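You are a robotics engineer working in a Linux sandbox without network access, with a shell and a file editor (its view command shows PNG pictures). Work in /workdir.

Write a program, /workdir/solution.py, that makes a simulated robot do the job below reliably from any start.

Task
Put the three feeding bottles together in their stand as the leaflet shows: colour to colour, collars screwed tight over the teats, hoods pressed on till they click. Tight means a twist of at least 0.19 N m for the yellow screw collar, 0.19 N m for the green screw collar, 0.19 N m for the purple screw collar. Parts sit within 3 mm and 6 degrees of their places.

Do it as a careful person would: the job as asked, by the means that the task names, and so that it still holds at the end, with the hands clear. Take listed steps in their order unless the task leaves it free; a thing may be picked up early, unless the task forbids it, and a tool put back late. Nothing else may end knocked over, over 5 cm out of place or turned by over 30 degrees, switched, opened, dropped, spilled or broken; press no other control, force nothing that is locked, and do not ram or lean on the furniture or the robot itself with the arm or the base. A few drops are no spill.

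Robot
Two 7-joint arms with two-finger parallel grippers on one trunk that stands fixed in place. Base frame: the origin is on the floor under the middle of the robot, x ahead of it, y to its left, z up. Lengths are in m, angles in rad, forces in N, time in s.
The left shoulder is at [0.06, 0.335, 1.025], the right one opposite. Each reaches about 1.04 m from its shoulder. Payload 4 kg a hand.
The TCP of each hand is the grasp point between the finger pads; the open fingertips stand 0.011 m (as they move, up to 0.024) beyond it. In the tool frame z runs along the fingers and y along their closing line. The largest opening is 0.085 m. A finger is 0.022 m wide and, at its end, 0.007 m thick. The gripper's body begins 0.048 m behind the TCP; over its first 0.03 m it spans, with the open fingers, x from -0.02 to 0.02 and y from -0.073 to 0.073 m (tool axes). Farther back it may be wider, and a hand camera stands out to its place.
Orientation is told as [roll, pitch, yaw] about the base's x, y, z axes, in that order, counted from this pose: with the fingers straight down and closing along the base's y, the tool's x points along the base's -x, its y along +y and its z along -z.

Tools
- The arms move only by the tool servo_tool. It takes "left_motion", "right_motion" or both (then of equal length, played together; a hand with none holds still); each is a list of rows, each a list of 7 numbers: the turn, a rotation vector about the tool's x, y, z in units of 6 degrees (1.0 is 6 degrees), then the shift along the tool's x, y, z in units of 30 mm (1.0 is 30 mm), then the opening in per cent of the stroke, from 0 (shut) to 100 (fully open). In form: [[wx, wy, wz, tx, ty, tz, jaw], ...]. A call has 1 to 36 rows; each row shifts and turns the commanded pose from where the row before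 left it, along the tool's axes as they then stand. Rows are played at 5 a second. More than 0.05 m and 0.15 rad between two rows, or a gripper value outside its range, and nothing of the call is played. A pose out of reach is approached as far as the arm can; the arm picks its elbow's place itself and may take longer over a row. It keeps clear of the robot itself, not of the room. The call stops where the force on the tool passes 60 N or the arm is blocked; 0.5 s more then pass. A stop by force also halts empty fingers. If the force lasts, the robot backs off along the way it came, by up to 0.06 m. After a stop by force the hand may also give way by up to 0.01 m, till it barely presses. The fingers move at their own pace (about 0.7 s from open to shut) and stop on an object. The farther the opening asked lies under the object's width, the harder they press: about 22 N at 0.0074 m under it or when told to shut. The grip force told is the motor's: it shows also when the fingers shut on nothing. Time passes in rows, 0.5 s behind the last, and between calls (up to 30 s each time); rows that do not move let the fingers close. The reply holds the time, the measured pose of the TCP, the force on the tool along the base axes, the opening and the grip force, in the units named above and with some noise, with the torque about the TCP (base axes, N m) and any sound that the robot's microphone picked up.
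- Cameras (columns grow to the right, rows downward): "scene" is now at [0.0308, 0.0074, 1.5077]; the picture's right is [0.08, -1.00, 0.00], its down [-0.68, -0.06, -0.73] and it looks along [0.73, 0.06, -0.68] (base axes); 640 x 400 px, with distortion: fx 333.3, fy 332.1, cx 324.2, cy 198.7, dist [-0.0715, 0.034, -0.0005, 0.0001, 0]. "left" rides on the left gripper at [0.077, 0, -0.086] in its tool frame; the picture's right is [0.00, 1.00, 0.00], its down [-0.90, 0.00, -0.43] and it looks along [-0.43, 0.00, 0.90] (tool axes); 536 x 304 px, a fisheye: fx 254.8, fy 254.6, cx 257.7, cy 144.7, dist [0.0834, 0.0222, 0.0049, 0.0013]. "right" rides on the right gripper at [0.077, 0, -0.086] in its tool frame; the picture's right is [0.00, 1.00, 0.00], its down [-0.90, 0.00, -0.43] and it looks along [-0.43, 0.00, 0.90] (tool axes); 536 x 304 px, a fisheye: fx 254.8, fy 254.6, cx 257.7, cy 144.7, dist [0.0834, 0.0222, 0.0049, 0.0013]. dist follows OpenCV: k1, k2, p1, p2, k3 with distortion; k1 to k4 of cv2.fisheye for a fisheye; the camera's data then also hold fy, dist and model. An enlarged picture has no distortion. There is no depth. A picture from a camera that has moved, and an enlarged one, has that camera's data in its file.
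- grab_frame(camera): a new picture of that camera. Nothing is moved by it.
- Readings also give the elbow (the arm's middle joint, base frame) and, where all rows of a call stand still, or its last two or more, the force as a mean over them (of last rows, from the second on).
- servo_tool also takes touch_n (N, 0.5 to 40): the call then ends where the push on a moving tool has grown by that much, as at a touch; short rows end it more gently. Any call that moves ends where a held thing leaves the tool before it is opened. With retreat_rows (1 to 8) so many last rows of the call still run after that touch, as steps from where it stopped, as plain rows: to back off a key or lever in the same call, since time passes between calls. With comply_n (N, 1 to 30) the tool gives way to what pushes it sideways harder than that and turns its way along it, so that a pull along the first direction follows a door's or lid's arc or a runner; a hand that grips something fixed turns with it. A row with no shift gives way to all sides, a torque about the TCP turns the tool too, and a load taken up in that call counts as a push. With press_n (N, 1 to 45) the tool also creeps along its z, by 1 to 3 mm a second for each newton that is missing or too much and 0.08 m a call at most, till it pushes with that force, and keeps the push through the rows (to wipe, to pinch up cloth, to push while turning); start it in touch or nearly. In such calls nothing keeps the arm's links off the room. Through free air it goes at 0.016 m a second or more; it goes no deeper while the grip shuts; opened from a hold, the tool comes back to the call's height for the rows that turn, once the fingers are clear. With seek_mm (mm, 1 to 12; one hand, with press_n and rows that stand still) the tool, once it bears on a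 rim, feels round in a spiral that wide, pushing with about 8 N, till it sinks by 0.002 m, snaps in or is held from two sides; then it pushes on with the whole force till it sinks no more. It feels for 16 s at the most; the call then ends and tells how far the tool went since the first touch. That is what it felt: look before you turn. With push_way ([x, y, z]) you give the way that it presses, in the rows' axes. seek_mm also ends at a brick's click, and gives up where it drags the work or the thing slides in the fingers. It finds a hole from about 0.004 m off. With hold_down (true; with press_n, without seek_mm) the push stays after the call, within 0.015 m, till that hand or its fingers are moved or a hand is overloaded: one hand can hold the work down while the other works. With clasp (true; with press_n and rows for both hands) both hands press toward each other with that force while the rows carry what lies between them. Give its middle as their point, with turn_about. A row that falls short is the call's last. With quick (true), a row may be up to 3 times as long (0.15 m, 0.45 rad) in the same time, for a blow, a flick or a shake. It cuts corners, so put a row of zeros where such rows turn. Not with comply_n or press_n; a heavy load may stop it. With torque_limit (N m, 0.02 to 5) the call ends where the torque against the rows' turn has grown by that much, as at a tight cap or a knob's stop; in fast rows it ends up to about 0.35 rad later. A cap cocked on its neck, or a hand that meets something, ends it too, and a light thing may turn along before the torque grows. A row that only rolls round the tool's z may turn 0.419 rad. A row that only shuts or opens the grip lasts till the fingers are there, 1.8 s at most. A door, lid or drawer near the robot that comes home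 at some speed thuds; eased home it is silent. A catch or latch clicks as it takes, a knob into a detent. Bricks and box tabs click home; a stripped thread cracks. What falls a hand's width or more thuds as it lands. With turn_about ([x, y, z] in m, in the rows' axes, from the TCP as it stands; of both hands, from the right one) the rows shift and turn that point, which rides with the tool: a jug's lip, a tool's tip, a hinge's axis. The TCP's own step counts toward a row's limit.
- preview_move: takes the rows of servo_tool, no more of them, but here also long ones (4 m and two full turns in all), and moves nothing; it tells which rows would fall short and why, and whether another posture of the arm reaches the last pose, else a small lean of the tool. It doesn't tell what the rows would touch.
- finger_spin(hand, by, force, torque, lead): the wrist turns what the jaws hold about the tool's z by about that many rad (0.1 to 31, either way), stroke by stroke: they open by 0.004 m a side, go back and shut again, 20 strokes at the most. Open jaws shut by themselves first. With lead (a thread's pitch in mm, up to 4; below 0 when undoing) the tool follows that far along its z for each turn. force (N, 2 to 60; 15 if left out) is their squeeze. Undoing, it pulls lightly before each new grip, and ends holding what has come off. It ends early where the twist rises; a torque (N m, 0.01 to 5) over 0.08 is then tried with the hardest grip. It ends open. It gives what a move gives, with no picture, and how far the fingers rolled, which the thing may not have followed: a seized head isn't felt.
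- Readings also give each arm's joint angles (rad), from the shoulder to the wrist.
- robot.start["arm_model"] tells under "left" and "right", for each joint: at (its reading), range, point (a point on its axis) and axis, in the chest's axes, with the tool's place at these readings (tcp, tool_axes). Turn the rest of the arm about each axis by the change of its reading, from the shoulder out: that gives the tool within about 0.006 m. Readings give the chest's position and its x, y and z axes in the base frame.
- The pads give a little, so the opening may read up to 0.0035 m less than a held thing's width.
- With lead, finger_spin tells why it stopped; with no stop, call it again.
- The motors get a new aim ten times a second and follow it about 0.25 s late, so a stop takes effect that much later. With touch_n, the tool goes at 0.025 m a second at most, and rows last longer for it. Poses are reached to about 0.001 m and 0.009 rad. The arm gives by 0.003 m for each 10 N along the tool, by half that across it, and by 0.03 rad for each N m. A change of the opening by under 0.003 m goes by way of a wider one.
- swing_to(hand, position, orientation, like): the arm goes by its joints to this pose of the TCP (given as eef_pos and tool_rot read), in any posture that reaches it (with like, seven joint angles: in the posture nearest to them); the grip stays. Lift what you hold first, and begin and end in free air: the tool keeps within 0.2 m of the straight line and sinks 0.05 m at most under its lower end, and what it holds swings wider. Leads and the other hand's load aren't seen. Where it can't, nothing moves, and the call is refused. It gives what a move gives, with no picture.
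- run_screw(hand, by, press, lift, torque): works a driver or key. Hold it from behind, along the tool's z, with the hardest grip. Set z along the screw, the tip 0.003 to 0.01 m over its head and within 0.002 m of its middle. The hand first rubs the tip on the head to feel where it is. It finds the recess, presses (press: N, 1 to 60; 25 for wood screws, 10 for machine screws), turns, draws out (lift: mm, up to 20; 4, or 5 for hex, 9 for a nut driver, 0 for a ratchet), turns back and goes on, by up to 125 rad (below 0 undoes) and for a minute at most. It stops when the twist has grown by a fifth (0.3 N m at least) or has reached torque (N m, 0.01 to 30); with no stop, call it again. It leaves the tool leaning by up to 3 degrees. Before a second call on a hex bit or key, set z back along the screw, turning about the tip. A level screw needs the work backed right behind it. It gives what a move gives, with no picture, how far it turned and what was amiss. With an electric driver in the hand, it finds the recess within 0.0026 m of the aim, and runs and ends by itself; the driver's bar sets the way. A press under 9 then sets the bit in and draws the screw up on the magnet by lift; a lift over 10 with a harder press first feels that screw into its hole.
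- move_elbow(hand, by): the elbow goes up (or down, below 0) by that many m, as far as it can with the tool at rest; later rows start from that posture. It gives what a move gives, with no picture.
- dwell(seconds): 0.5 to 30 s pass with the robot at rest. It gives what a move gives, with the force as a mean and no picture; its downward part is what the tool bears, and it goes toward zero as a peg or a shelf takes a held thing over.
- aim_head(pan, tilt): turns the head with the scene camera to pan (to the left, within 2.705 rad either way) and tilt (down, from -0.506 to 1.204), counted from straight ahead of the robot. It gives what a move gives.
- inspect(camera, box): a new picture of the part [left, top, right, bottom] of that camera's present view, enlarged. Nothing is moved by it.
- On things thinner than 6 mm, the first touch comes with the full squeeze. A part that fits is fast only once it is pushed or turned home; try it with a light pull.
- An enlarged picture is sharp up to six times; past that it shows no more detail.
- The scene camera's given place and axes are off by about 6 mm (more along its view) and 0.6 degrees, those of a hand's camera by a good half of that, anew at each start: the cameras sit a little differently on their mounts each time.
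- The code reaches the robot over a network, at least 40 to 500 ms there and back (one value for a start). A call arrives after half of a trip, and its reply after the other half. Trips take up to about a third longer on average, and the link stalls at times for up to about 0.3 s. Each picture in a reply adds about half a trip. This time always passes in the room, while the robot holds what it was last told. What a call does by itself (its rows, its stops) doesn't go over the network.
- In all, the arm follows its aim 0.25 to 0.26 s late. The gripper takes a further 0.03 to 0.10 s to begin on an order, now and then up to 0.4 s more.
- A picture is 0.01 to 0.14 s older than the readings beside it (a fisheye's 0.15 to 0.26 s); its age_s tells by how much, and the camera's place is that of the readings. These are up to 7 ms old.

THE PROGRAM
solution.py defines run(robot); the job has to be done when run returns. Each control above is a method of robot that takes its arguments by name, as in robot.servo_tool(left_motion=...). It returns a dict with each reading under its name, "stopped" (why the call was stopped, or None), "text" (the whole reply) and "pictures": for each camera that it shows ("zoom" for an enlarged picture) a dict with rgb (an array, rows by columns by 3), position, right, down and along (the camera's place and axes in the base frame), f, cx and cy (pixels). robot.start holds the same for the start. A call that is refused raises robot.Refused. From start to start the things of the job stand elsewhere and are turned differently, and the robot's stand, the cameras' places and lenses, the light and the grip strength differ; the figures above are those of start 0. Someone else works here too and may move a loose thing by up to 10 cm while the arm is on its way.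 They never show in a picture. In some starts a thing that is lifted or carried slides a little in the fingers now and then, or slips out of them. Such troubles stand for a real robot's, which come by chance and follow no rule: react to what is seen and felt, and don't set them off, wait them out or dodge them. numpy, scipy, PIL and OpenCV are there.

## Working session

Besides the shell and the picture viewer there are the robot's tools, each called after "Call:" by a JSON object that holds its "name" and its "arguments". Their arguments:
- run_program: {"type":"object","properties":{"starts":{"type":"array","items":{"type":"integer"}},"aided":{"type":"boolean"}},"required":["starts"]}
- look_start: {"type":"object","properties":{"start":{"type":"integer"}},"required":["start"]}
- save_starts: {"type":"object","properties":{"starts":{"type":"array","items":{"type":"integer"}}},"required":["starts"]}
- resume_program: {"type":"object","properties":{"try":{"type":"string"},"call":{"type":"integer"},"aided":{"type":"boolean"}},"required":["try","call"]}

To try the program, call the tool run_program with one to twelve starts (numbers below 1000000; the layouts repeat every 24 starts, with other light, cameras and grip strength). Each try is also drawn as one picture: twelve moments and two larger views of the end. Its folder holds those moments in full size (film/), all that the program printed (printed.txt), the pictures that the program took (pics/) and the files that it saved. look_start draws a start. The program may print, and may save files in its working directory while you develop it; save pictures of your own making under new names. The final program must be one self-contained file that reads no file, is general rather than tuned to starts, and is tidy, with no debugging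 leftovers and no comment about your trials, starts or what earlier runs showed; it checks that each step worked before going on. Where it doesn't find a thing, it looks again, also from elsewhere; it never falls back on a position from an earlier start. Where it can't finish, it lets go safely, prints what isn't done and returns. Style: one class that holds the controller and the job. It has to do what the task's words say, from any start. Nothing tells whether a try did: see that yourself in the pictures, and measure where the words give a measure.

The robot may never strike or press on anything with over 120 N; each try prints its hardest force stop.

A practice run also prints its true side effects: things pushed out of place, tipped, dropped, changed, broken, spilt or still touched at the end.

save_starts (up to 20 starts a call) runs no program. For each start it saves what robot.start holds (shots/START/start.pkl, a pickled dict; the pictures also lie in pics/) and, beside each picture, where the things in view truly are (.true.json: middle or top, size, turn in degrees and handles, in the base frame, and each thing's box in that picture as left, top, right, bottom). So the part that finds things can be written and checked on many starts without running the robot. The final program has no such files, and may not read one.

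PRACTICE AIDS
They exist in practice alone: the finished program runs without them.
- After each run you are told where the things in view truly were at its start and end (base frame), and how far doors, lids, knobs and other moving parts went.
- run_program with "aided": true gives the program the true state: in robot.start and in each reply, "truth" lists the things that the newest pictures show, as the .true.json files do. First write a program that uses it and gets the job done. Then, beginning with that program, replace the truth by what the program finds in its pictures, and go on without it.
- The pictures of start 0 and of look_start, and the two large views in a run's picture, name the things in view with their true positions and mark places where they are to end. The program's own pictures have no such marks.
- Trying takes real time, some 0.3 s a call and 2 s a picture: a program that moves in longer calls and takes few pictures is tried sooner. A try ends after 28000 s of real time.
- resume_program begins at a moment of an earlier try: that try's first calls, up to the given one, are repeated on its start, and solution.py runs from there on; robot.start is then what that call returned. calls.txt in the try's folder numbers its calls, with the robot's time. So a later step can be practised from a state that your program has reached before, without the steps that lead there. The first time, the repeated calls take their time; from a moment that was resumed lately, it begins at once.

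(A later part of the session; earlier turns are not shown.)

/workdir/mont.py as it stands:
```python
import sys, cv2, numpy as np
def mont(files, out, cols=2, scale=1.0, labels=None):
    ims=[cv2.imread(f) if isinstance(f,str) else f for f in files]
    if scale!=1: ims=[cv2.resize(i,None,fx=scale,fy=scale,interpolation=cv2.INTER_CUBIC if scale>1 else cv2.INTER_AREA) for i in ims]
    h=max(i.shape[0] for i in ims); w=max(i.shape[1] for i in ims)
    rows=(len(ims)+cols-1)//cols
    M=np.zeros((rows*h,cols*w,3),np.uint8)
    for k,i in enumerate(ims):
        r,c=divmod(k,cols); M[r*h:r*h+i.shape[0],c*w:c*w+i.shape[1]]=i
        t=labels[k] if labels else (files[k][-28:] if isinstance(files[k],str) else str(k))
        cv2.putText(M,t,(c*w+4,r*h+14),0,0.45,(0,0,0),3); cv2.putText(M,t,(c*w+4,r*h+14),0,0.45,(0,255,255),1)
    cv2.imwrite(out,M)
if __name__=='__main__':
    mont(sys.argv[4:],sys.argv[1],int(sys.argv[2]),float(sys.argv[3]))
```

View /workdir/view/a.png

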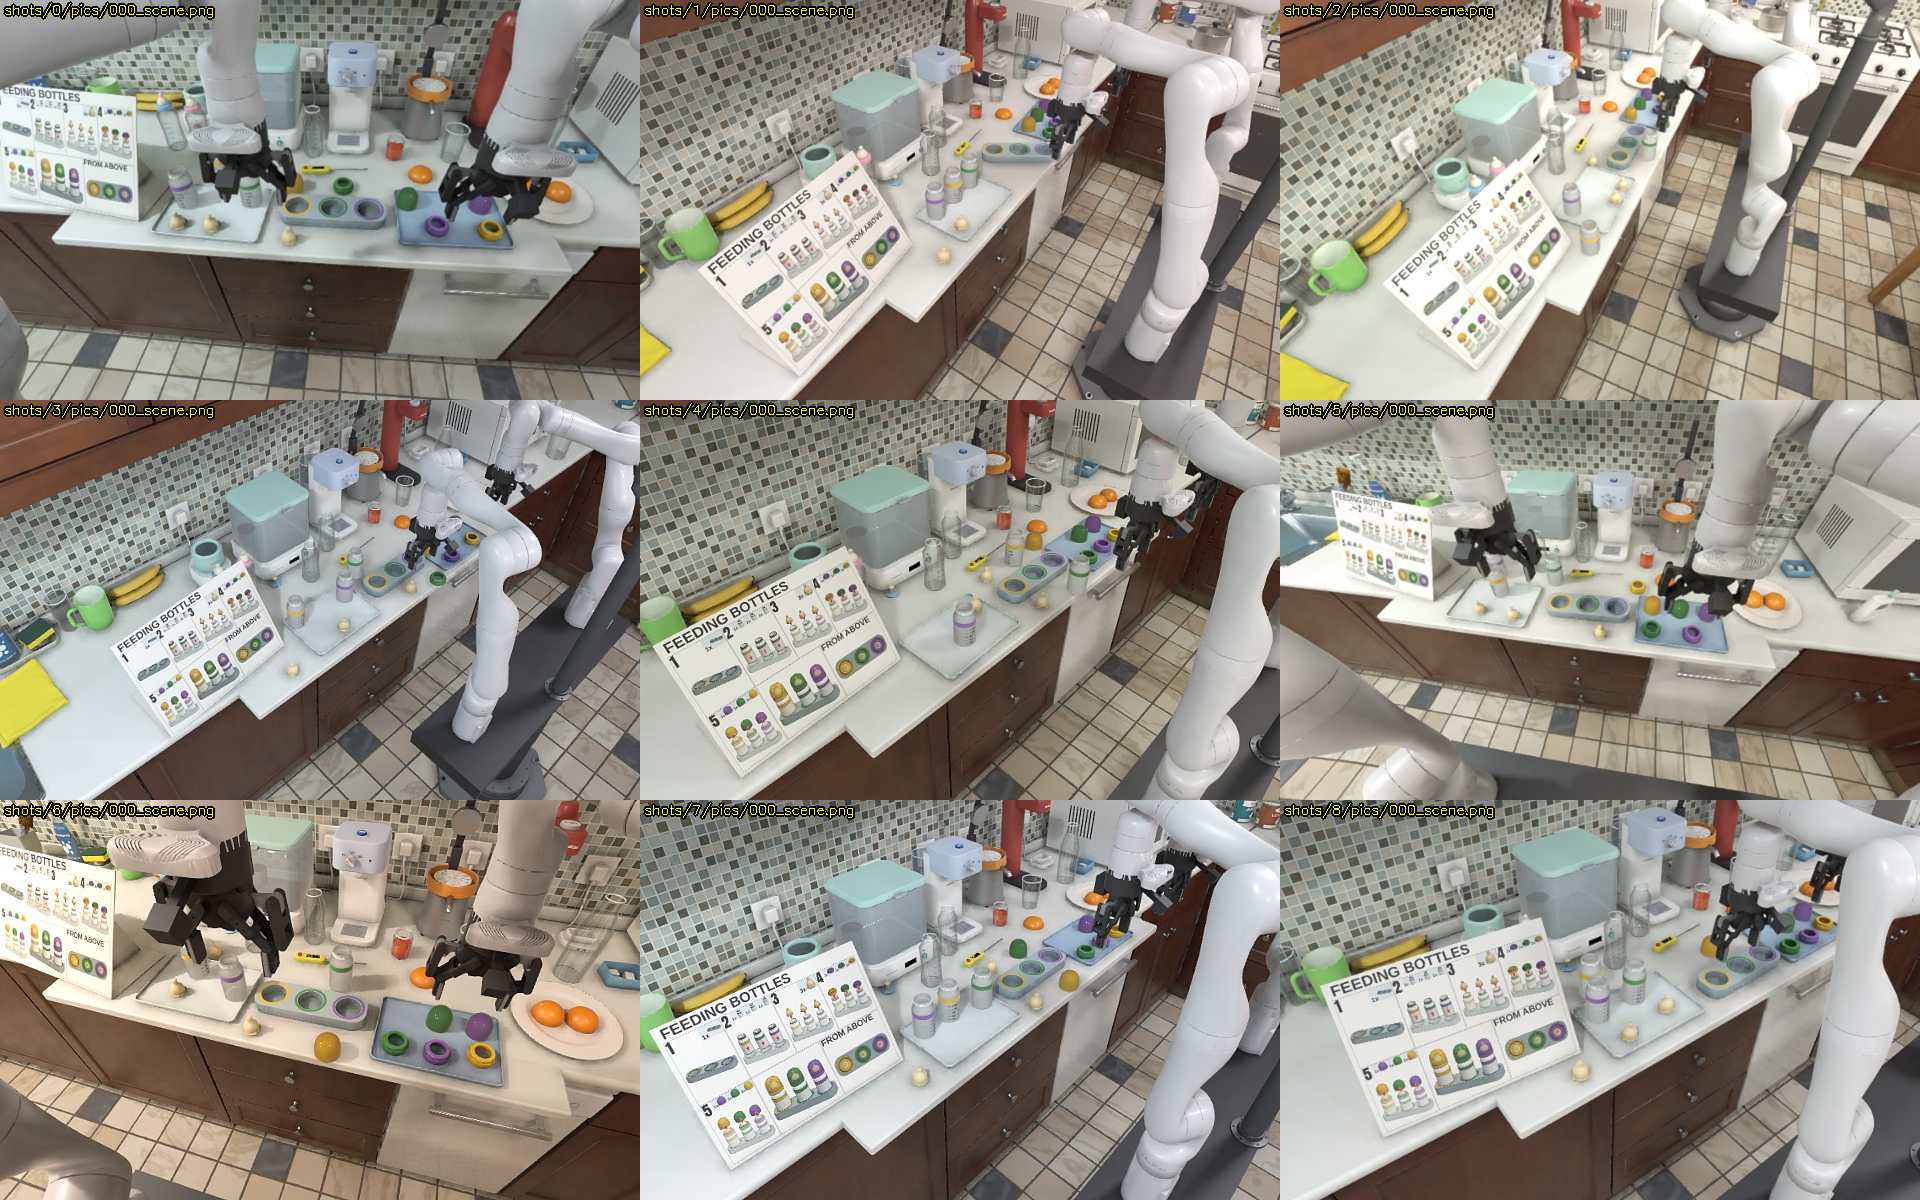

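```bash
cd /workdir; python3 mont.py view/a.png 3 1 shots/{9,10,11,12,13,14,15,16,17}/pics/000_scene.png;  python3 mont.py view/b.png 3 1 shots/{18,19,20,21,22,23}/pics/000_scene.png
python3 - <<'E'
import json,glob,pickle,numpy as np
np.set_printoptions(precision=3,suppress=True,linewidth=200)
for s in range(24):
    st=pickle.load(open(f'/workdir/shots/{s}/start.pkl','rb'))
    p=st['pictures']['scene']
    print(s,p['position'],p['along'],p['f'],p['rgb'].shape,st.get('head pan, tilt'),st['chest position'],st['left_eef_pos'],st['left_tool_rot'],st['right_eef_pos'],st['right_tool_rot'])
    for c in ['left','right']:
        p=st['pictures'][c]; print('     ',c,p['f'],p['cx'],p['cy'],p['rgb'].shape,p.get('model'),p.get('dist'),p['position']-np.array(st[c+'_eef_pos']),p['along'],st[c+'_joint angles'])
E
```

```text
0 [0.031 0.007 1.508] [ 0.729  0.062 -0.682] 333.3 (400, 640, 3) [0.086, 0.75] [0.0, -0.0001, 1.0247] [0.4292, 0.1645, 1.1246] [0.0, 0.0, 0.0] [0.412, -0.2043, 1.1249] [0.002, -0.002, 0.0]
      left 254.8 257.7 144.7 (304, 536, 3) fisheye [0.083 0.022 0.005 0.001] [-0.077  0.     0.086] [ 0.431 -0.    -0.902] [0.024, 0.258, -0.538, 1.346, 0.131, 1.573, 2.595]
      right 254.8 257.7 144.7 (304, 536, 3) fisheye [0.083 0.022 0.005 0.001] [-0.078 -0.     0.087] [ 0.432  0.    -0.902] [-0.476, 0.291, -1.112, 1.428, 0.26, 1.58, 2.527]
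1 [0.147 1.035 1.723] [ 0.423 -0.616 -0.665] 401.0 (400, 640, 3) None [-0.0001, 0.0, 1.0248] [0.4322, 0.1571, 1.1255] [0.0, 0.0, 0.0] [0.4084, -0.211, 1.1593] [0.002, -0.002, 0.0]
      left 254.8 257.7 144.7 (304, 536, 3) fisheye [0.083 0.022 0.005 0.001] [-0.077  0.     0.086] [ 0.43  -0.    -0.903] [0.119, 0.26, -0.429, 1.328, 0.106, 1.578, 2.606]
      right 254.8 257.7 144.7 (304, 536, 3) fisheye [0.083 0.022 0.005 0.001] [-0.077  0.001  0.087] [ 0.431  0.001 -0.902] [-0.387, 0.225, -0.932, 1.333, 0.182, 1.67, 2.627]
2 [0.189 1.155 1.76 ] [ 0.284 -0.64  -0.714] 368.8 (400, 640, 3) None [-0.0001, -0.0, 1.0249] [0.3908, 0.2429, 1.1651] [0.0, -0.002, 0.0] [0.3545, -0.1259, 1.211] [0.0, 0.0, 0.0]
      left 254.8 257.7 144.7 (304, 536, 3) fisheye [0.083 0.022 0.005 0.001] [-0.077 -0.     0.086] [ 0.432  0.    -0.902] [2.162, -0.302, 1.529, 1.436, 0.305, 1.71, 2.548]
      right 254.8 257.7 144.7 (304, 536, 3) fisheye [0.083 0.022 0.005 0.001] [-0.076 -0.     0.087] [ 0.43   0.    -0.903] [0.555, 0.131, -0.058, 1.189, 0.007, 1.824, 2.531]
3 [-0.205  1.152  2.104] [ 0.504 -0.457 -0.733] 503.9 (400, 640, 3) None [-0.0, -0.0001, 1.0248] [0.3933, 0.2386, 1.1493] [0.0, -0.002, 0.0] [0.3702, -0.065, 1.1997] [0.0, 0.0, -0.004]
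      left 254.8 257.7 144.7 (304, 536, 3) fisheye [0.083 0.022 0.005 0.001] [-0.077 -0.     0.087] [ 0.431  0.    -0.902] [-0.567, 0.161, -0.991, 1.428, 0.134, 1.623, 2.731]
      right 254.8 257.7 144.7 (304, 536, 3) fisheye [0.083 0.022 0.005 0.001] [-0.078 -0.     0.087] [ 0.43  -0.    -0.903] [0.607, 0.253, -0.141, 1.075, 0.035, 1.817, 2.403]
4 [0.018 0.961 1.736] [ 0.54  -0.538 -0.647] 473.2 (400, 640, 3) None [0.0001, -0.0001, 1.0248] [0.3514, 0.1339, 1.1778] [0.0, 0.0, 0.0] [0.338, -0.1656, 1.1792] [0.0, -0.002, -0.002]
      left 254.8 257.7 144.7 (304, 536, 3) fisheye [0.083 0.022 0.005 0.001] [-0.077  0.     0.086] [ 0.429 -0.002 -0.903] [0.412, 0.103, -0.202, 1.33, 0.021, 1.71, 2.531]
      right 254.8 257.7 144.7 (304, 536, 3) fisheye [0.083 0.022 0.005 0.001] [-0.076  0.001  0.087] [ 0.431 -0.001 -0.902] [0.4, 0.03, -0.136, 1.403, 0.003, 1.707, 2.604]
5 [0.028 0.013 1.503] [ 0.688  0.107 -0.718] 254.3 (400, 640, 3) [0.154, 0.801] [-0.0001, 0.0, 1.0248] [0.3801, 0.2587, 1.1918] [0.0, 0.0, 0.0] [0.3619, -0.1026, 1.1647] [0.0, 0.0, 0.0]
      left 254.8 257.7 144.7 (304, 536, 3) fisheye [0.083 0.022 0.005 0.001] [-0.077 -0.     0.087] [ 0.432 -0.001 -0.902] [2.032, -0.239, 1.494, 1.375, 0.244, 1.778, 2.653]
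      right 254.8 257.7 144.7 (304, 536, 3) fisheye [0.083 0.022 0.005 0.001] [-0.077 -0.001  0.087] [ 0.431 -0.001 -0.902] [0.63, 0.157, -0.016, 1.307, 0.002, 1.679, 2.498]
6 [0.026 0.023 1.504] [ 0.679  0.19  -0.709] 350.7 (400, 640, 3) [0.272, 0.789] [-0.0, 0.0003, 1.0248] [0.3131, 0.2087, 1.2392] [0.0, 0.0, 0.0] [0.4502, -0.0942, 1.1246] [0.0, 0.0, 0.0]
      left 254.8 257.7 144.7 (304, 536, 3) fisheye [0.083 0.022 0.005 0.001] [-0.077 -0.     0.086] [ 0.429 -0.001 -0.903] [1.124, -0.068, 0.618, 1.29, 0.042, 1.906, 2.648]
      right 254.8 257.7 144.7 (304, 536, 3) fisheye [0.083 0.022 0.005 0.001] [-0.076 -0.     0.087] [ 0.43  -0.001 -0.903] [0.3, 0.372, -0.387, 1.176, 0.138, 1.62, 2.485]
7 [-0.019  0.983  1.712] [ 0.549 -0.551 -0.629] 481.3 (400, 640, 3) None [-0.0, 0.0001, 1.025] [0.3384, 0.1646, 1.2083] [0.0, 0.0, 0.0] [0.3484, -0.1416, 1.1645] [0.0, 0.0, 0.0]
      left 254.8 257.7 144.7 (304, 536, 3) fisheye [0.083 0.022 0.005 0.001] [-0.077 -0.     0.086] [ 0.431  0.    -0.902] [0.539, 0.042, 0.009, 1.295, 0.0, 1.805, 2.611]
      right 254.8 257.7 144.7 (304, 536, 3) fisheye [0.083 0.022 0.005 0.001] [-0.077 -0.001  0.087] [ 0.431  0.    -0.902] [0.532, 0.077, -0.047, 1.4, 0.003, 1.665, 2.562]
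8 [-0.102  0.919  1.716] [ 0.606 -0.447 -0.658] 503.9 (400, 640, 3) None [0.0001, 0.0, 1.0247] [0.4083, 0.2114, 1.1246] [0.0, 0.0, 0.0] [0.4392, -0.1362, 1.1246] [0.0, 0.0, 0.0]
      left 254.8 257.7 144.7 (304, 536, 3) fisheye [0.083 0.022 0.005 0.001] [-0.077  0.     0.086] [ 0.431 -0.001 -0.902] [-0.033, 0.152, -0.429, 1.457, 0.063, 1.546, 2.749]
      right 254.8 257.7 144.7 (304, 536, 3) fisheye [0.083 0.022 0.005 0.001] [-0.078 -0.001  0.087] [ 0.431 -0.001 -0.902] [0.073, 0.319, -0.585, 1.276, 0.175, 1.595, 2.512]
9 [0.08  0.345 2.104] [ 0.353  0.036 -0.935] 442.2 (400, 640, 3) None [0.0, -0.0, 1.0247] [0.264, 0.6148, 1.2104] [0.0, 0.0, 0.0] [0.3689, -0.0747, 1.1872] [0.0, 0.0, 0.0]
      left 254.8 257.7 144.7 (304, 536, 3) fisheye [0.083 0.022 0.005 0.001] [-0.077  0.     0.086] [ 0.432 -0.001 -0.902] [-0.744, 0.103, 0.248, 1.223, -0.026, 1.819, -2.157]
      right 254.8 257.7 144.7 (304, 536, 3) fisheye [0.083 0.022 0.005 0.001] [-0.076  0.001  0.087] [ 0.432 -0.001 -0.902] [0.686, 0.222, -0.002, 1.154, 0.0, 1.768, 2.454]
10 [-0.44   1.637  2.042] [ 0.548 -0.638 -0.54 ] 503.9 (400, 640, 3) None [0.0, -0.0001, 1.0249] [0.3291, 0.1822, 1.1898] [0.0, 0.0, 0.0] [0.3675, -0.0793, 1.1639] [0.0, 0.0, -0.002]
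      left 254.8 257.7 144.7 (304, 536, 3) fisheye [0.083 0.022 0.005 0.001] [-0.077  0.     0.087] [ 0.43   0.001 -0.903] [0.492, -0.007, -0.005, 1.405, 0.0, 1.744, 2.644]
      right 254.8 257.7 144.7 (304, 536, 3) fisheye [0.083 0.022 0.005 0.001] [-0.078 -0.     0.087] [ 0.43   0.    -0.903] [0.55, 0.209, -0.175, 1.248, 0.037, 1.688, 2.424]
11 [-0.294 -0.911  2.329] [ 0.483  0.519 -0.705] 503.9 (400, 640, 3) None [0.0, 0.0001, 1.0248] [0.423, 0.1806, 1.1462] [0.0, -0.002, 0.0] [0.4254, -0.1745, 1.1258] [0.002, -0.002, 0.0]
      left 254.8 257.7 144.7 (304, 536, 3) fisheye [0.083 0.022 0.005 0.001] [-0.077  0.     0.086] [ 0.43  -0.001 -0.903] [0.042, 0.216, -0.456, 1.316, 0.096, 1.63, 2.658]
      right 254.8 257.7 144.7 (304, 536, 3) fisheye [0.083 0.022 0.005 0.001] [-0.076  0.001  0.087] [ 0.43   0.    -0.903] [-0.028, 0.243, -0.571, 1.365, 0.129, 1.571, 2.613]
12 [0.009 1.003 1.79 ] [ 0.576 -0.466 -0.672] 500.3 (400, 640, 3) None [0.0001, 0.0001, 1.0248] [0.3415, 0.1579, 1.1988] [0.0, 0.0, 0.0] [0.4519, -0.0853, 1.1244] [0.002, 0.0, 0.0]
      left 254.8 257.7 144.7 (304, 536, 3) fisheye [0.083 0.022 0.005 0.001] [-0.076 -0.     0.086] [ 0.429  0.    -0.903] [0.421, 0.058, -0.136, 1.311, 0.007, 1.773, 2.587]
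      right 254.8 257.7 144.7 (304, 536, 3) fisheye [0.083 0.022 0.005 0.001] [-0.076 -0.     0.087] [ 0.429  0.001 -0.903] [0.394, 0.374, -0.26, 1.155, 0.093, 1.623, 2.508]
13 [0.175 0.917 1.951] [ 0.386 -0.406 -0.829] 440.1 (400, 640, 3) None [-0.0001, -0.0, 1.0246] [0.3904, 0.2431, 1.1496] [0.0, 0.0, 0.0] [0.4374, -0.1407, 1.1247] [0.0, 0.0, 0.0]
      left 254.8 257.7 144.7 (304, 536, 3) fisheye [0.083 0.022 0.005 0.001] [-0.077 -0.     0.086] [ 0.431 -0.001 -0.902] [-0.438, 0.115, -0.789, 1.442, 0.082, 1.618, 2.798]
      right 254.8 257.7 144.7 (304, 536, 3) fisheye [0.083 0.022 0.005 0.001] [-0.078 -0.     0.086] [ 0.431 -0.001 -0.902] [0.11, 0.3, -0.508, 1.29, 0.143, 1.588, 2.545]
14 [-0.065  1.099  2.183] [ 0.375 -0.463 -0.803] 503.9 (400, 640, 3) None [0.0001, -0.0, 1.0249] [0.2796, 0.6027, 1.1903] [0.0, 0.0, 0.0] [0.3624, -0.1003, 1.1555] [0.0, 0.0, 0.0]
      left 254.8 257.7 144.7 (304, 536, 3) fisheye [0.083 0.022 0.005 0.001] [-0.077  0.     0.087] [ 0.429 -0.    -0.903] [-0.272, 0.099, 0.726, 1.312, -0.068, 1.754, -2.157]
      right 254.8 257.7 144.7 (304, 536, 3) fisheye [0.083 0.022 0.005 0.001] [-0.078 -0.     0.087] [ 0.429 -0.    -0.903] [0.632, 0.159, -0.019, 1.333, 0.003, 1.649, 2.492]
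15 [-0.13   1.166  1.29 ] [ 0.677 -0.691 -0.253] 500.3 (400, 640, 3) None [-0.0, 0.0001, 1.0249] [0.3507, 0.1355, 1.1532] [0.0, 0.0, 0.0] [0.3448, -0.1505, 1.1693] [0.0, 0.0, 0.0]
      left 254.8 257.7 144.7 (304, 536, 3) fisheye [0.083 0.022 0.005 0.001] [-0.077  0.     0.086] [ 0.43  -0.    -0.903] [0.187, 0.108, -0.456, 1.414, 0.047, 1.63, 2.505]
      right 254.8 257.7 144.7 (304, 536, 3) fisheye [0.083 0.022 0.005 0.001] [-0.077 -0.001  0.087] [ 0.43  -0.001 -0.903] [0.4, 0.063, -0.173, 1.4, 0.01, 1.679, 2.569]
16 [0.136 1.223 1.671] [ 0.462 -0.633 -0.621] 427.9 (400, 640, 3) None [-0.0001, -0.0001, 1.0247] [0.2652, 0.6137, 1.1245] [0.0, 0.0, 0.0] [0.4531, -0.0775, 1.1245] [0.0, 0.0, 0.0]
      left 254.8 257.7 144.7 (304, 536, 3) fisheye [0.083 0.022 0.005 0.001] [-0.076  0.     0.086] [ 0.43  -0.001 -0.903] [-0.82, 0.082, 0.143, 1.522, -0.012, 1.539, -2.178]
      right 254.8 257.7 144.7 (304, 536, 3) fisheye [0.083 0.022 0.005 0.001] [-0.076  0.001  0.087] [ 0.431 -0.001 -0.902] [0.387, 0.393, -0.3, 1.134, 0.113, 1.63, 2.482]
17 [-0.141  0.967  1.794] [ 0.614 -0.409 -0.675] 503.9 (400, 640, 3) None [0.0, -0.0001, 1.0247] [0.3801, 0.2592, 1.1708] [0.0, -0.002, 0.0] [0.3643, -0.0913, 1.2082] [0.0, 0.0, -0.003]
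      left 254.8 257.7 144.7 (304, 536, 3) fisheye [0.083 0.022 0.005 0.001] [-0.077  0.     0.086] [ 0.433 -0.001 -0.901] [-0.616, 0.091, -0.916, 1.401, 0.072, 1.682, 2.85]
      right 254.8 257.7 144.7 (304, 536, 3) fisheye [0.083 0.022 0.005 0.001] [-0.077 -0.     0.087] [ 0.431 -0.002 -0.902] [0.557, 0.204, -0.145, 1.11, 0.03, 1.829, 2.449]
18 [0.025 0.027 1.505] [ 0.672  0.222 -0.707] 298.8 (400, 640, 3) [0.319, 0.785] [0.0, 0.0001, 1.0246] [0.3221, 0.1943, 1.2351] [0.0, 0.0, 0.0] [0.4509, -0.0894, 1.1245] [0.0, 0.0, 0.0]
      left 254.8 257.7 144.7 (304, 536, 3) fisheye [0.083 0.022 0.005 0.001] [-0.077  0.     0.087] [ 0.43  -0.    -0.903] [0.661, -0.014, 0.185, 1.264, 0.002, 1.892, 2.667]
      right 254.8 257.7 144.7 (304, 536, 3) fisheye [0.083 0.022 0.005 0.001] [-0.077 -0.001  0.087] [ 0.43  -0.    -0.903] [0.337, 0.375, -0.342, 1.164, 0.124, 1.621, 2.491]
19 [-0.113  0.931  2.176] [ 0.478 -0.406 -0.778] 503.9 (400, 640, 3) None [-0.0001, -0.0, 1.0249] [0.3106, 0.5744, 1.1985] [0.0, 0.0, 0.0] [0.4118, -0.2047, 1.1455] [0.0, 0.0, 0.0]
      left 254.8 257.7 144.7 (304, 536, 3) fisheye [0.083 0.022 0.005 0.001] [-0.077 -0.     0.086] [ 0.43  -0.    -0.903] [-0.265, 0.099, 0.597, 1.279, -0.058, 1.78, -2.293]
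      right 254.8 257.7 144.7 (304, 536, 3) fisheye [0.083 0.022 0.005 0.001] [-0.076  0.     0.087] [ 0.431  0.    -0.902] [-0.429, 0.267, -1.04, 1.363, 0.23, 1.637, 2.562]
20 [-0.473 -0.868  2.051] [ 0.575  0.602 -0.554] 503.9 (400, 640, 3) None [-0.0001, 0.0, 1.025] [0.2472, 0.6262, 1.1245] [0.0, 0.0, 0.0] [0.3751, -0.0288, 1.1245] [0.0, 0.0, 0.0]
      left 254.8 257.7 144.7 (304, 536, 3) fisheye [0.083 0.022 0.005 0.001] [-0.077  0.     0.087] [ 0.431 -0.001 -0.902] [-0.918, 0.084, 0.105, 1.52, -0.009, 1.539, -2.119]
      right 254.8 257.7 144.7 (304, 536, 3) fisheye [0.083 0.022 0.005 0.001] [-0.078  0.001  0.087] [ 0.431 -0.001 -0.902] [0.766, 0.293, 0.01, 1.258, -0.003, 1.592, 2.384]
21 [-0.103  1.028  1.638] [ 0.573 -0.589 -0.57 ] 479.9 (400, 640, 3) None [-0.0, -0.0002, 1.0248] [0.4379, 0.1406, 1.1247] [-0.002, 0.0, 0.0] [0.3535, -0.129, 1.2048] [0.0, 0.0, 0.0]
      left 254.8 257.7 144.7 (304, 536, 3) fisheye [0.083 0.022 0.005 0.001] [-0.077  0.     0.086] [ 0.431 -0.002 -0.902] [0.052, 0.312, -0.597, 1.286, 0.175, 1.592, 2.519]
      right 254.8 257.7 144.7 (304, 536, 3) fisheye [0.083 0.022 0.005 0.001] [-0.076 -0.001  0.087] [ 0.43  -0.001 -0.903] [0.56, 0.12, -0.044, 1.22, 0.005, 1.801, 2.538]
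22 [0.252 1.178 1.827] [ 0.348 -0.567 -0.747] 379.2 (400, 640, 3) None [0.0002, -0.0001, 1.0247] [0.2788, 0.6035, 1.1907] [0.0, 0.0, 0.0] [0.3645, -0.0927, 1.1854] [0.0, 0.0, 0.0]
      left 254.8 257.7 144.7 (304, 536, 3) fisheye [0.083 0.022 0.005 0.001] [-0.077 -0.     0.086] [ 0.431  0.001 -0.902] [-0.67, 0.093, 0.265, 1.3, -0.024, 1.752, -2.211]
      right 254.8 257.7 144.7 (304, 536, 3) fisheye [0.083 0.022 0.005 0.001] [-0.078 -0.     0.087] [ 0.431  0.001 -0.902] [0.609, 0.185, -0.066, 1.204, 0.012, 1.751, 2.47]
23 [-0.161  1.479  2.322] [ 0.384 -0.591 -0.709] 503.9 (400, 640, 3) None [0.0001, 0.0, 1.0248] [0.275, 0.6064, 1.1256] [0.0, 0.0, 0.0] [0.3602, -0.1087, 1.1877] [0.0, 0.0, 0.0]
      left 254.8 257.7 144.7 (304, 536, 3) fisheye [0.083 0.022 0.005 0.001] [-0.076 -0.     0.086] [ 0.43  -0.    -0.903] [-0.653, 0.08, 0.29, 1.522, -0.023, 1.543, -2.199]
      right 254.8 257.7 144.7 (304, 536, 3) fisheye [0.083 0.022 0.005 0.001] [-0.076 -0.     0.087] [ 0.43  -0.001 -0.903] [0.621, 0.152, -0.012, 1.237, 0.002, 1.751, 2.508]
```

View /workdir/view/a.png

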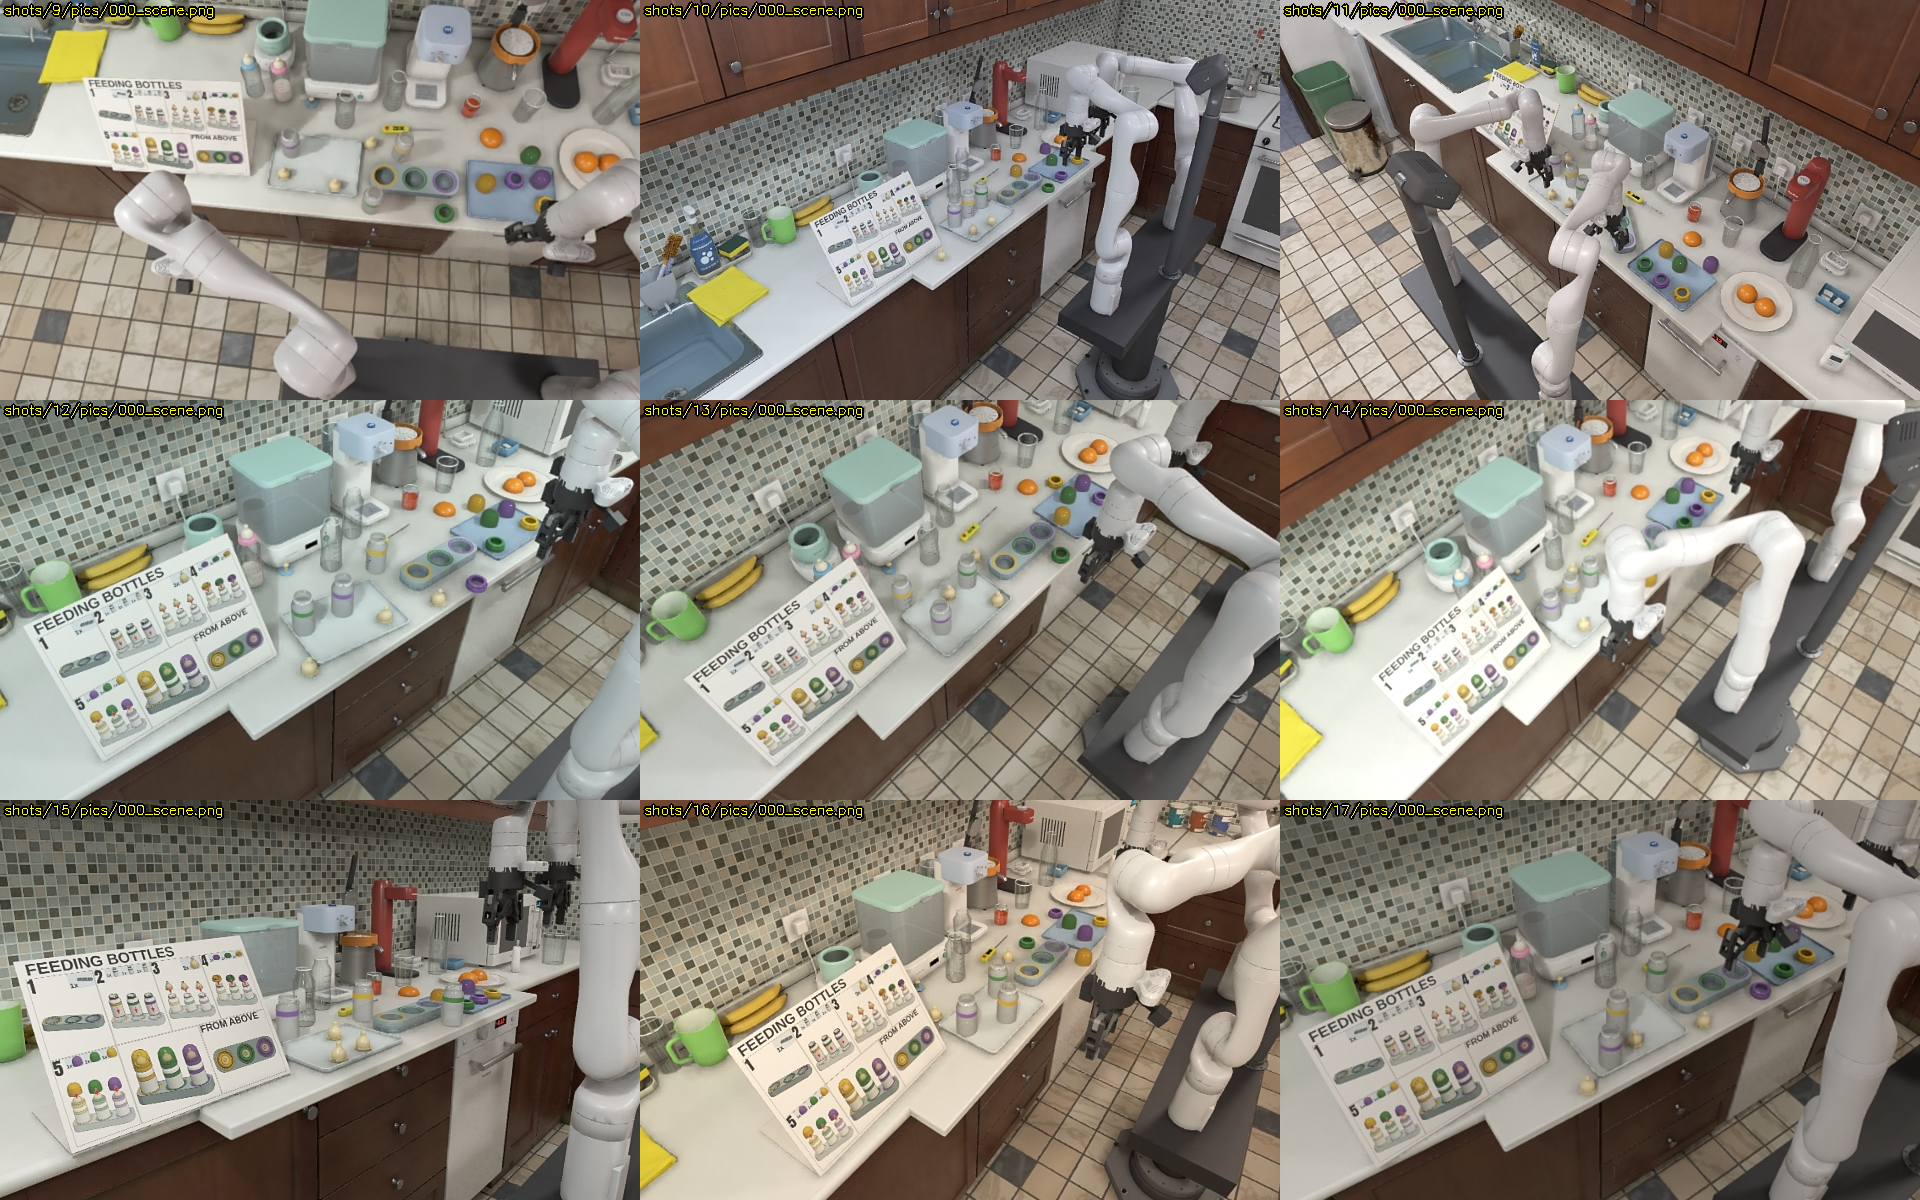

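View /workdir/view/b.png

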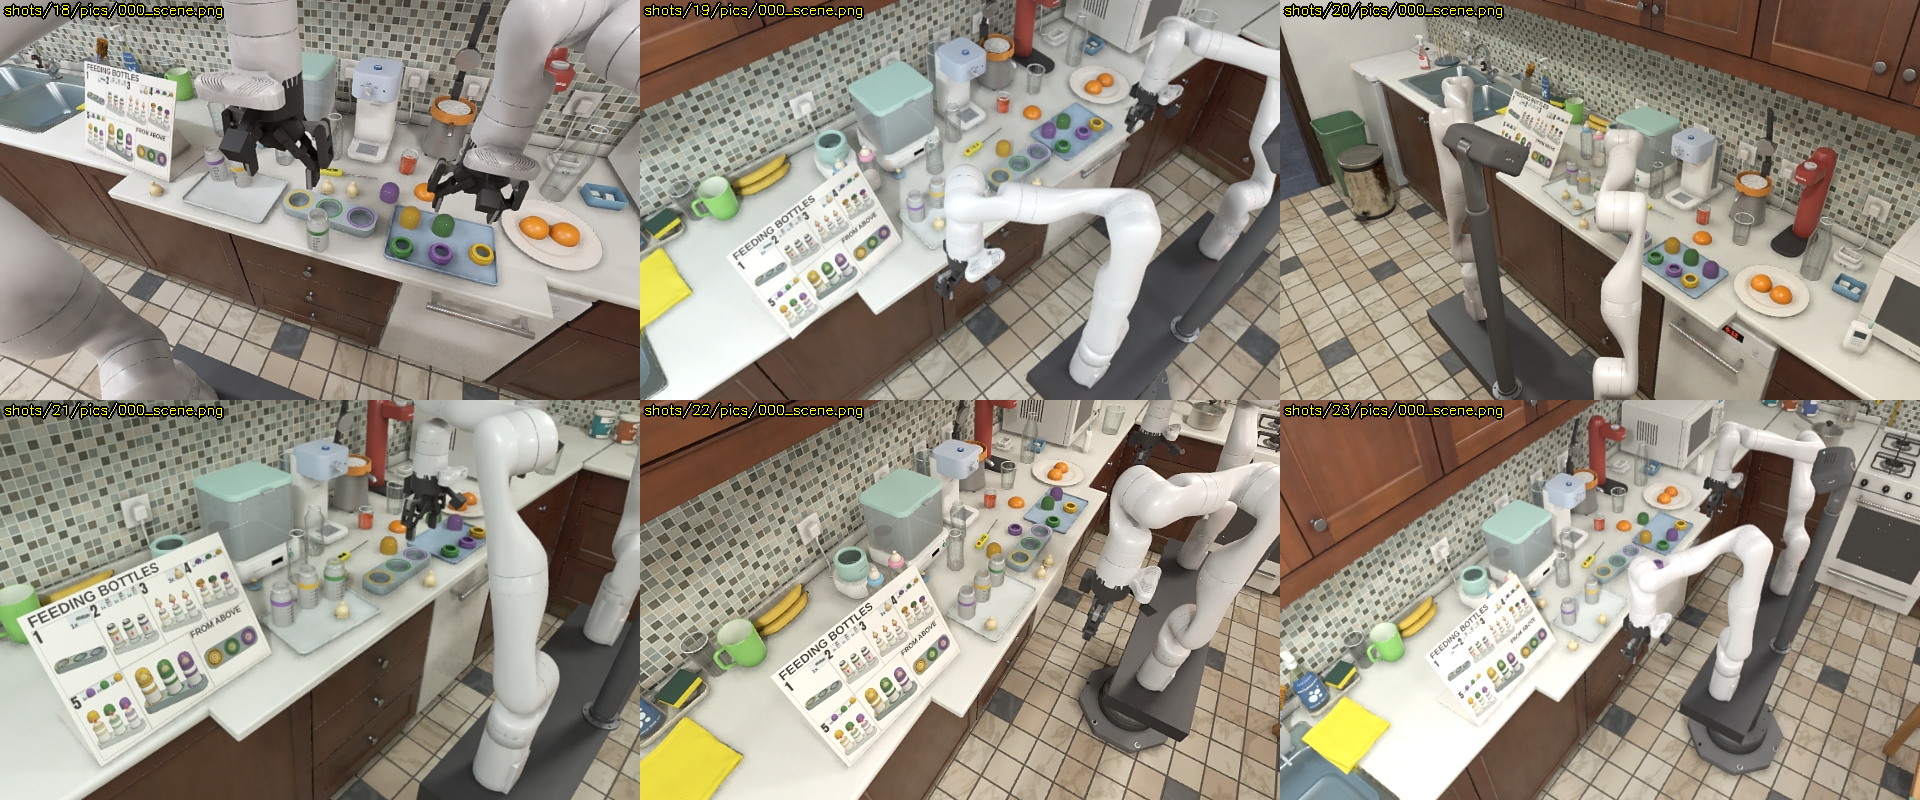

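```bash
cd /workdir; cat > layouts.py <<'E'
import json,numpy as np,cv2
from mont import mont
def things(s):
    T={}
    for c in ['scene','left','right']:
        for t in json.load(open(f'/workdir/shots/{s}/pics/000_{c}.true.json'))['things']:
            T[(t['name'],tuple(t['centre']))]=t
    return list(T.values())
if __name__=='__main__':
  ims=[]
  for s in range(24):
    im=np.full((230,620,3),255,np.uint8)
    P=lambda x,y:(int((0.75-y)*480),int((0.87-x)*480))
    for x in (0.4,0.5,0.6,0.7,0.8): cv2.line(im,P(x,1),P(x,-1),(220,220,220))
    for y in np.arange(-0.5,0.8,0.1): cv2.line(im,P(0,y),P(1,y),(220,220,220) if abs(y)>.01 else (150,150,150))
    TT=things(s)
    names=[t['name'] for t in TT]
    print(s,len(TT),[ (t['name'],t['centre'],t['yaw']) for t in TT if 'stand' in t['name']],[ (t['name'],t['centre'],t['tilt'],t['size']) for t in TT if t['tilt']!=0 or not any(k in t['name'] for k in ['stand','tray','teat','collar','hood','feeding bottle'])], sorted(set(t['foot_top_z'][0] for t in TT)))
    for t in sorted(TT,key=lambda t:-t['size'][0]):
        n=t['name'];c=t['centre']
        col=(0,200,230) if 'yellow' in n else (0,160,0) if 'green' in n else (200,0,160) if 'purple' in n else (120,120,120)
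        if t['size'][0]>0.1:
            a=np.radians(t['yaw']);u=np.array([np.cos(a),np.sin(a)])*t['size'][0]/2;v=np.array([-np.sin(a),np.cos(a)])*t['size'][1]/2
            cv2.polylines(im,[np.array([P(*(np.array(c[:2])+i*u+j*v)) for i,j in((1,1),(1,-1),(-1,-1),(-1,1))])],True,(0,0,0) if 'stand' in n else col)
            if 'stand' in n: cv2.circle(im,P(*(np.array(c[:2])-u*.66)),3,(0,200,230),-1)
        else:
            cv2.circle(im,P(*c[:2]),int(t['size'][0]*240),col,2)
            p=P(*c[:2]);cv2.putText(im,'T' if 'teat' in n else 'C' if 'collar' in n else 'H' if 'hood' in n else 'B',(p[0]-5,p[1]+5),0,.45,(0,0,0))
    ims.append(im)
  mont(ims,'view/a.png',3)
E
python3 layouts.py
cat > solution.py <<'E'
import numpy as np
def run(robot):
    r=robot.inspect(camera='scene',box=[10,130,300,360])
    r=robot.inspect(camera='scene',box=[10,150,150,260])
    r=robot.inspect(camera='scene',box=[130,135,280,240])
    r=robot.inspect(camera='scene',box=[40,235,200,355])
    r=robot.inspect(camera='scene',box=[150,205,300,310])
    r=robot.inspect(camera='scene',box=[270,175,400,275])
    r=robot.inspect(camera='scene',box=[370,165,520,245])
    print(r['text']); print({k:(v if k!='rgb' else v.shape) for k,v in r['pictures']['zoom'].items()})
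E
```

```text
0 16 [('bottle stand', [0.61, 0.04, 0.915], -90.0)] [] [0.9, 0.904]
1 16 [('bottle stand', [0.647, -0.034, 0.915], -145.0)] [] [0.9, 0.904]
2 16 [('bottle stand', [0.56, 0.09, 0.915], -90.0)] [] [0.9, 0.904, 0.905]
3 16 [('bottle stand', [0.56, 0.14, 0.915], -90.0)] [] [0.9, 0.904]
4 14 [('bottle stand', [0.66, 0.04, 0.915], -90.0)] [] [0.9, 0.904]
5 16 [('bottle stand', [0.561, 0.145, 0.915], -88.0)] [] [0.9, 0.904]
6 16 [('bottle stand', [0.56, 0.196, 0.915], -89.0)] [('squeezed orange peel', [0.735, -0.05, 0.913], 0, [0.072, 0.072, 0.027]), ('orange half', [0.68, -0.338, 0.922], 0, [0.072, 0.069, 0.034])] [0.9, 0.904, 0.905]
7 15 [('bottle stand', [0.61, 0.04, 0.915], -90.0)] [] [0.9, 0.904]
8 16 [('bottle stand', [0.523, 0.028, 0.915], -89.0)] [('squeezed orange peel', [0.735, -0.2, 0.913], 0, [0.072, 0.072, 0.027])] [0.9, 0.904]
9 14 [('bottle stand', [0.61, 0.14, 0.915], -90.0)] [] [0.9, 0.904]
10 15 [('bottle stand', [0.61, 0.09, 0.915], -90.0)] [] [0.9, 0.904]
11 16 [('bottle stand', [0.63, -0.02, 0.915], -124.0)] [] [0.9, 0.904]
12 15 [('bottle stand', [0.659, 0.077, 0.915], -90.0)] [('squeezed orange peel', [0.835, -0.15, 0.913], 0, [0.072, 0.072, 0.027])] [0.9, 0.904]
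13 15 [('bottle stand', [0.66, 0.14, 0.915], -90.0)] [] [0.9, 0.904]
14 16 [('bottle stand', [0.56, 0.14, 0.915], -90.0)] [('squeezed orange peel', [0.735, -0.1, 0.913], 0, [0.072, 0.072, 0.027])] [0.9, 0.904]
15 15 [('bottle stand', [0.61, 0.09, 0.915], -90.0)] [] [0.9, 0.904]Traceback (most recent call last):
  File "/workdir/layouts.py", line 18, in <module>
    print(s,len(TT),[ (t['name'],t['centre'],t['yaw']) for t in TT if 'stand' in t['name']],[ (t['name'],t['centre'],t['tilt'],t['size']) for t in TT if t['tilt']!=0 or not any(k in t['name'] for k in ['stand','tray','teat','collar','hood','feeding bottle'])], sorted(set(t['foot_top_z'][0] for t in TT)))
                                                                                                                                                         ~^^^^^^^^
KeyError: 'tilt'
```

View /workdir/view/a.png

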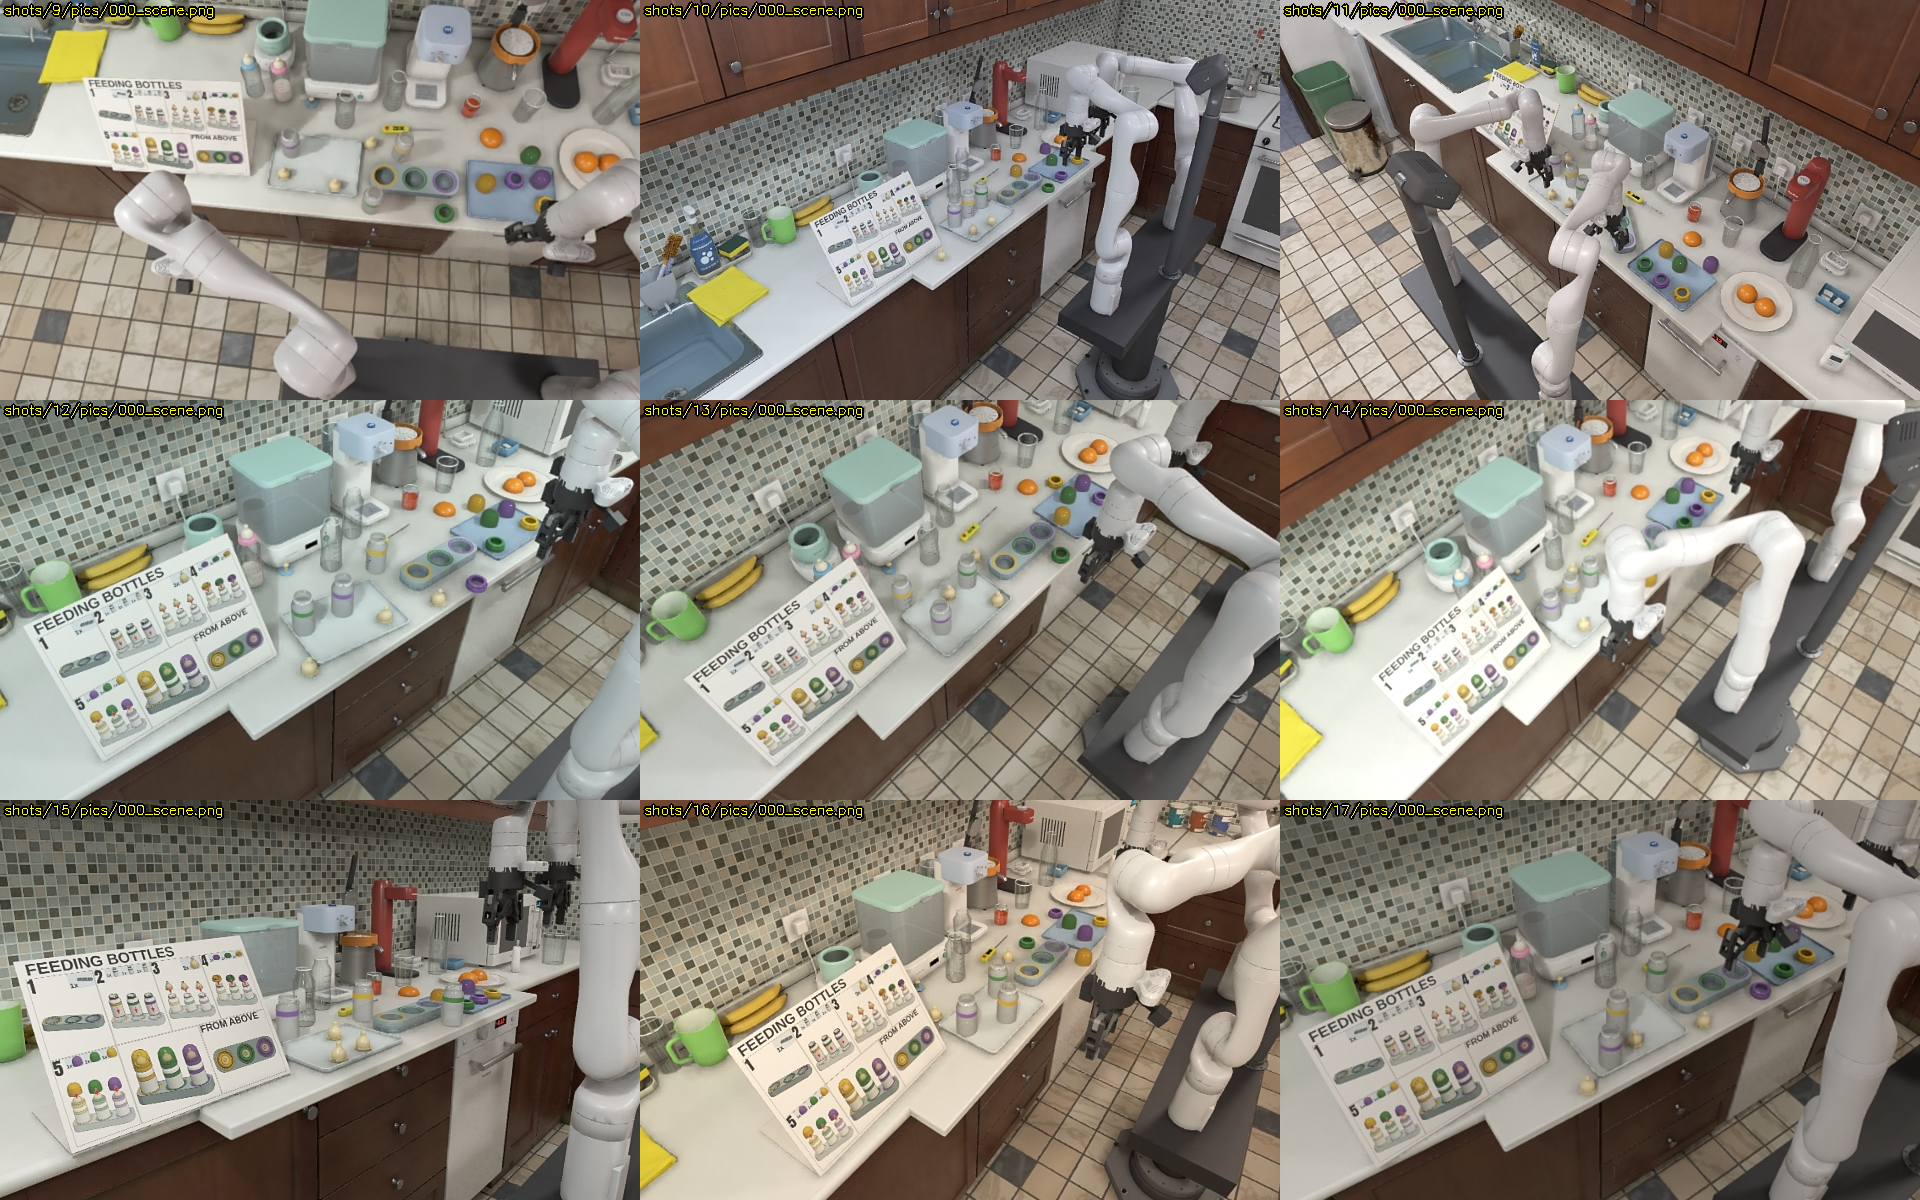

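Call:
{"name": "run_program", "arguments": {"starts": [15], "aided": true}}

```text
start 15: the program ran to its end; ended at 1 s after 7 calls; force stops 0; side effects: none; picture: runs/003_start15/film.png
truly, at the start (base frame, m): bottle stand middle [0.61, 0.09, 0.915], turned -90.0 degrees; yellow feeding bottle middle [0.712, 0.17, 0.954], turned -15.0 degrees; wide teat middle [0.544, 0.447, 0.926], turned -177.0 degrees; green feeding bottle middle [0.516, 0.038, 0.954], turned 107.0 degrees; wide teat middle [0.552, 0.359, 0.926], turned -160.0 degrees; purple feeding bottle middle [0.733, 0.422, 0.954], turned -20.0 degrees; wide teat middle [0.648, 0.349, 0.926], turned 64.0 degrees; yellow screw collar middle [0.564, -0.288, 0.914], turned -90.0 degrees; yellow bottle hood middle [0.642, -0.101, 0.927], turned 154.0 degrees; green screw collar middle [0.564, -0.116, 0.914], turned -90.0 degrees; green bottle hood middle [0.652, -0.202, 0.927], turned -90.0 degrees; purple screw collar middle [0.564, -0.202, 0.914], turned -90.0 degrees; purple bottle hood middle [0.652, -0.288, 0.927], turned -90.0 degrees; collar tray middle [0.608, -0.202, 0.906], turned -90.0 degrees; bottle tray middle [0.608, 0.382, 0.906], turned -90.0 degrees
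truly, at the end (base frame, m): bottle stand middle [0.61, 0.09, 0.915], turned -90.0 degrees; yellow feeding bottle middle [0.712, 0.17, 0.954], turned -15.0 degrees; wide teat middle [0.544, 0.447, 0.926], turned -177.0 degrees; green feeding bottle middle [0.516, 0.038, 0.954], turned 107.0 degrees; wide teat middle [0.552, 0.359, 0.926], turned -160.0 degrees; purple feeding bottle middle [0.733, 0.422, 0.954], turned -20.0 degrees; wide teat middle [0.648, 0.349, 0.926], turned 64.0 degrees; yellow screw collar middle [0.564, -0.288, 0.914], turned -90.0 degrees; yellow bottle hood middle [0.642, -0.101, 0.927], turned 154.0 degrees; green screw collar middle [0.564, -0.116, 0.914], turned -90.0 degrees; green bottle hood middle [0.652, -0.202, 0.927], turned -90.0 degrees; purple screw collar middle [0.564, -0.202, 0.914], turned -90.0 degrees; purple bottle hood middle [0.652, -0.288, 0.927], turned -90.0 degrees; collar tray middle [0.608, -0.202, 0.906], turned -90.0 degrees; bottle tray middle [0.608, 0.382, 0.906], turned -90.0 degrees
4.21 times; it has an f, cx and cy of its own
{'position': array([-0.1295,  1.1664,  1.2905]), 'right': array([-0.7142, -0.7   ,  0.    ]), 'down': array([-0.1768,  0.1803, -0.9676]), 'along': array([ 0.6773, -0.691 , -0.2525]), 'f': 2105.4, 'cx': -193.1, 'cy': 171.1, 'age_s': 0.04, 'rgb': (397, 640, 3)}
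```

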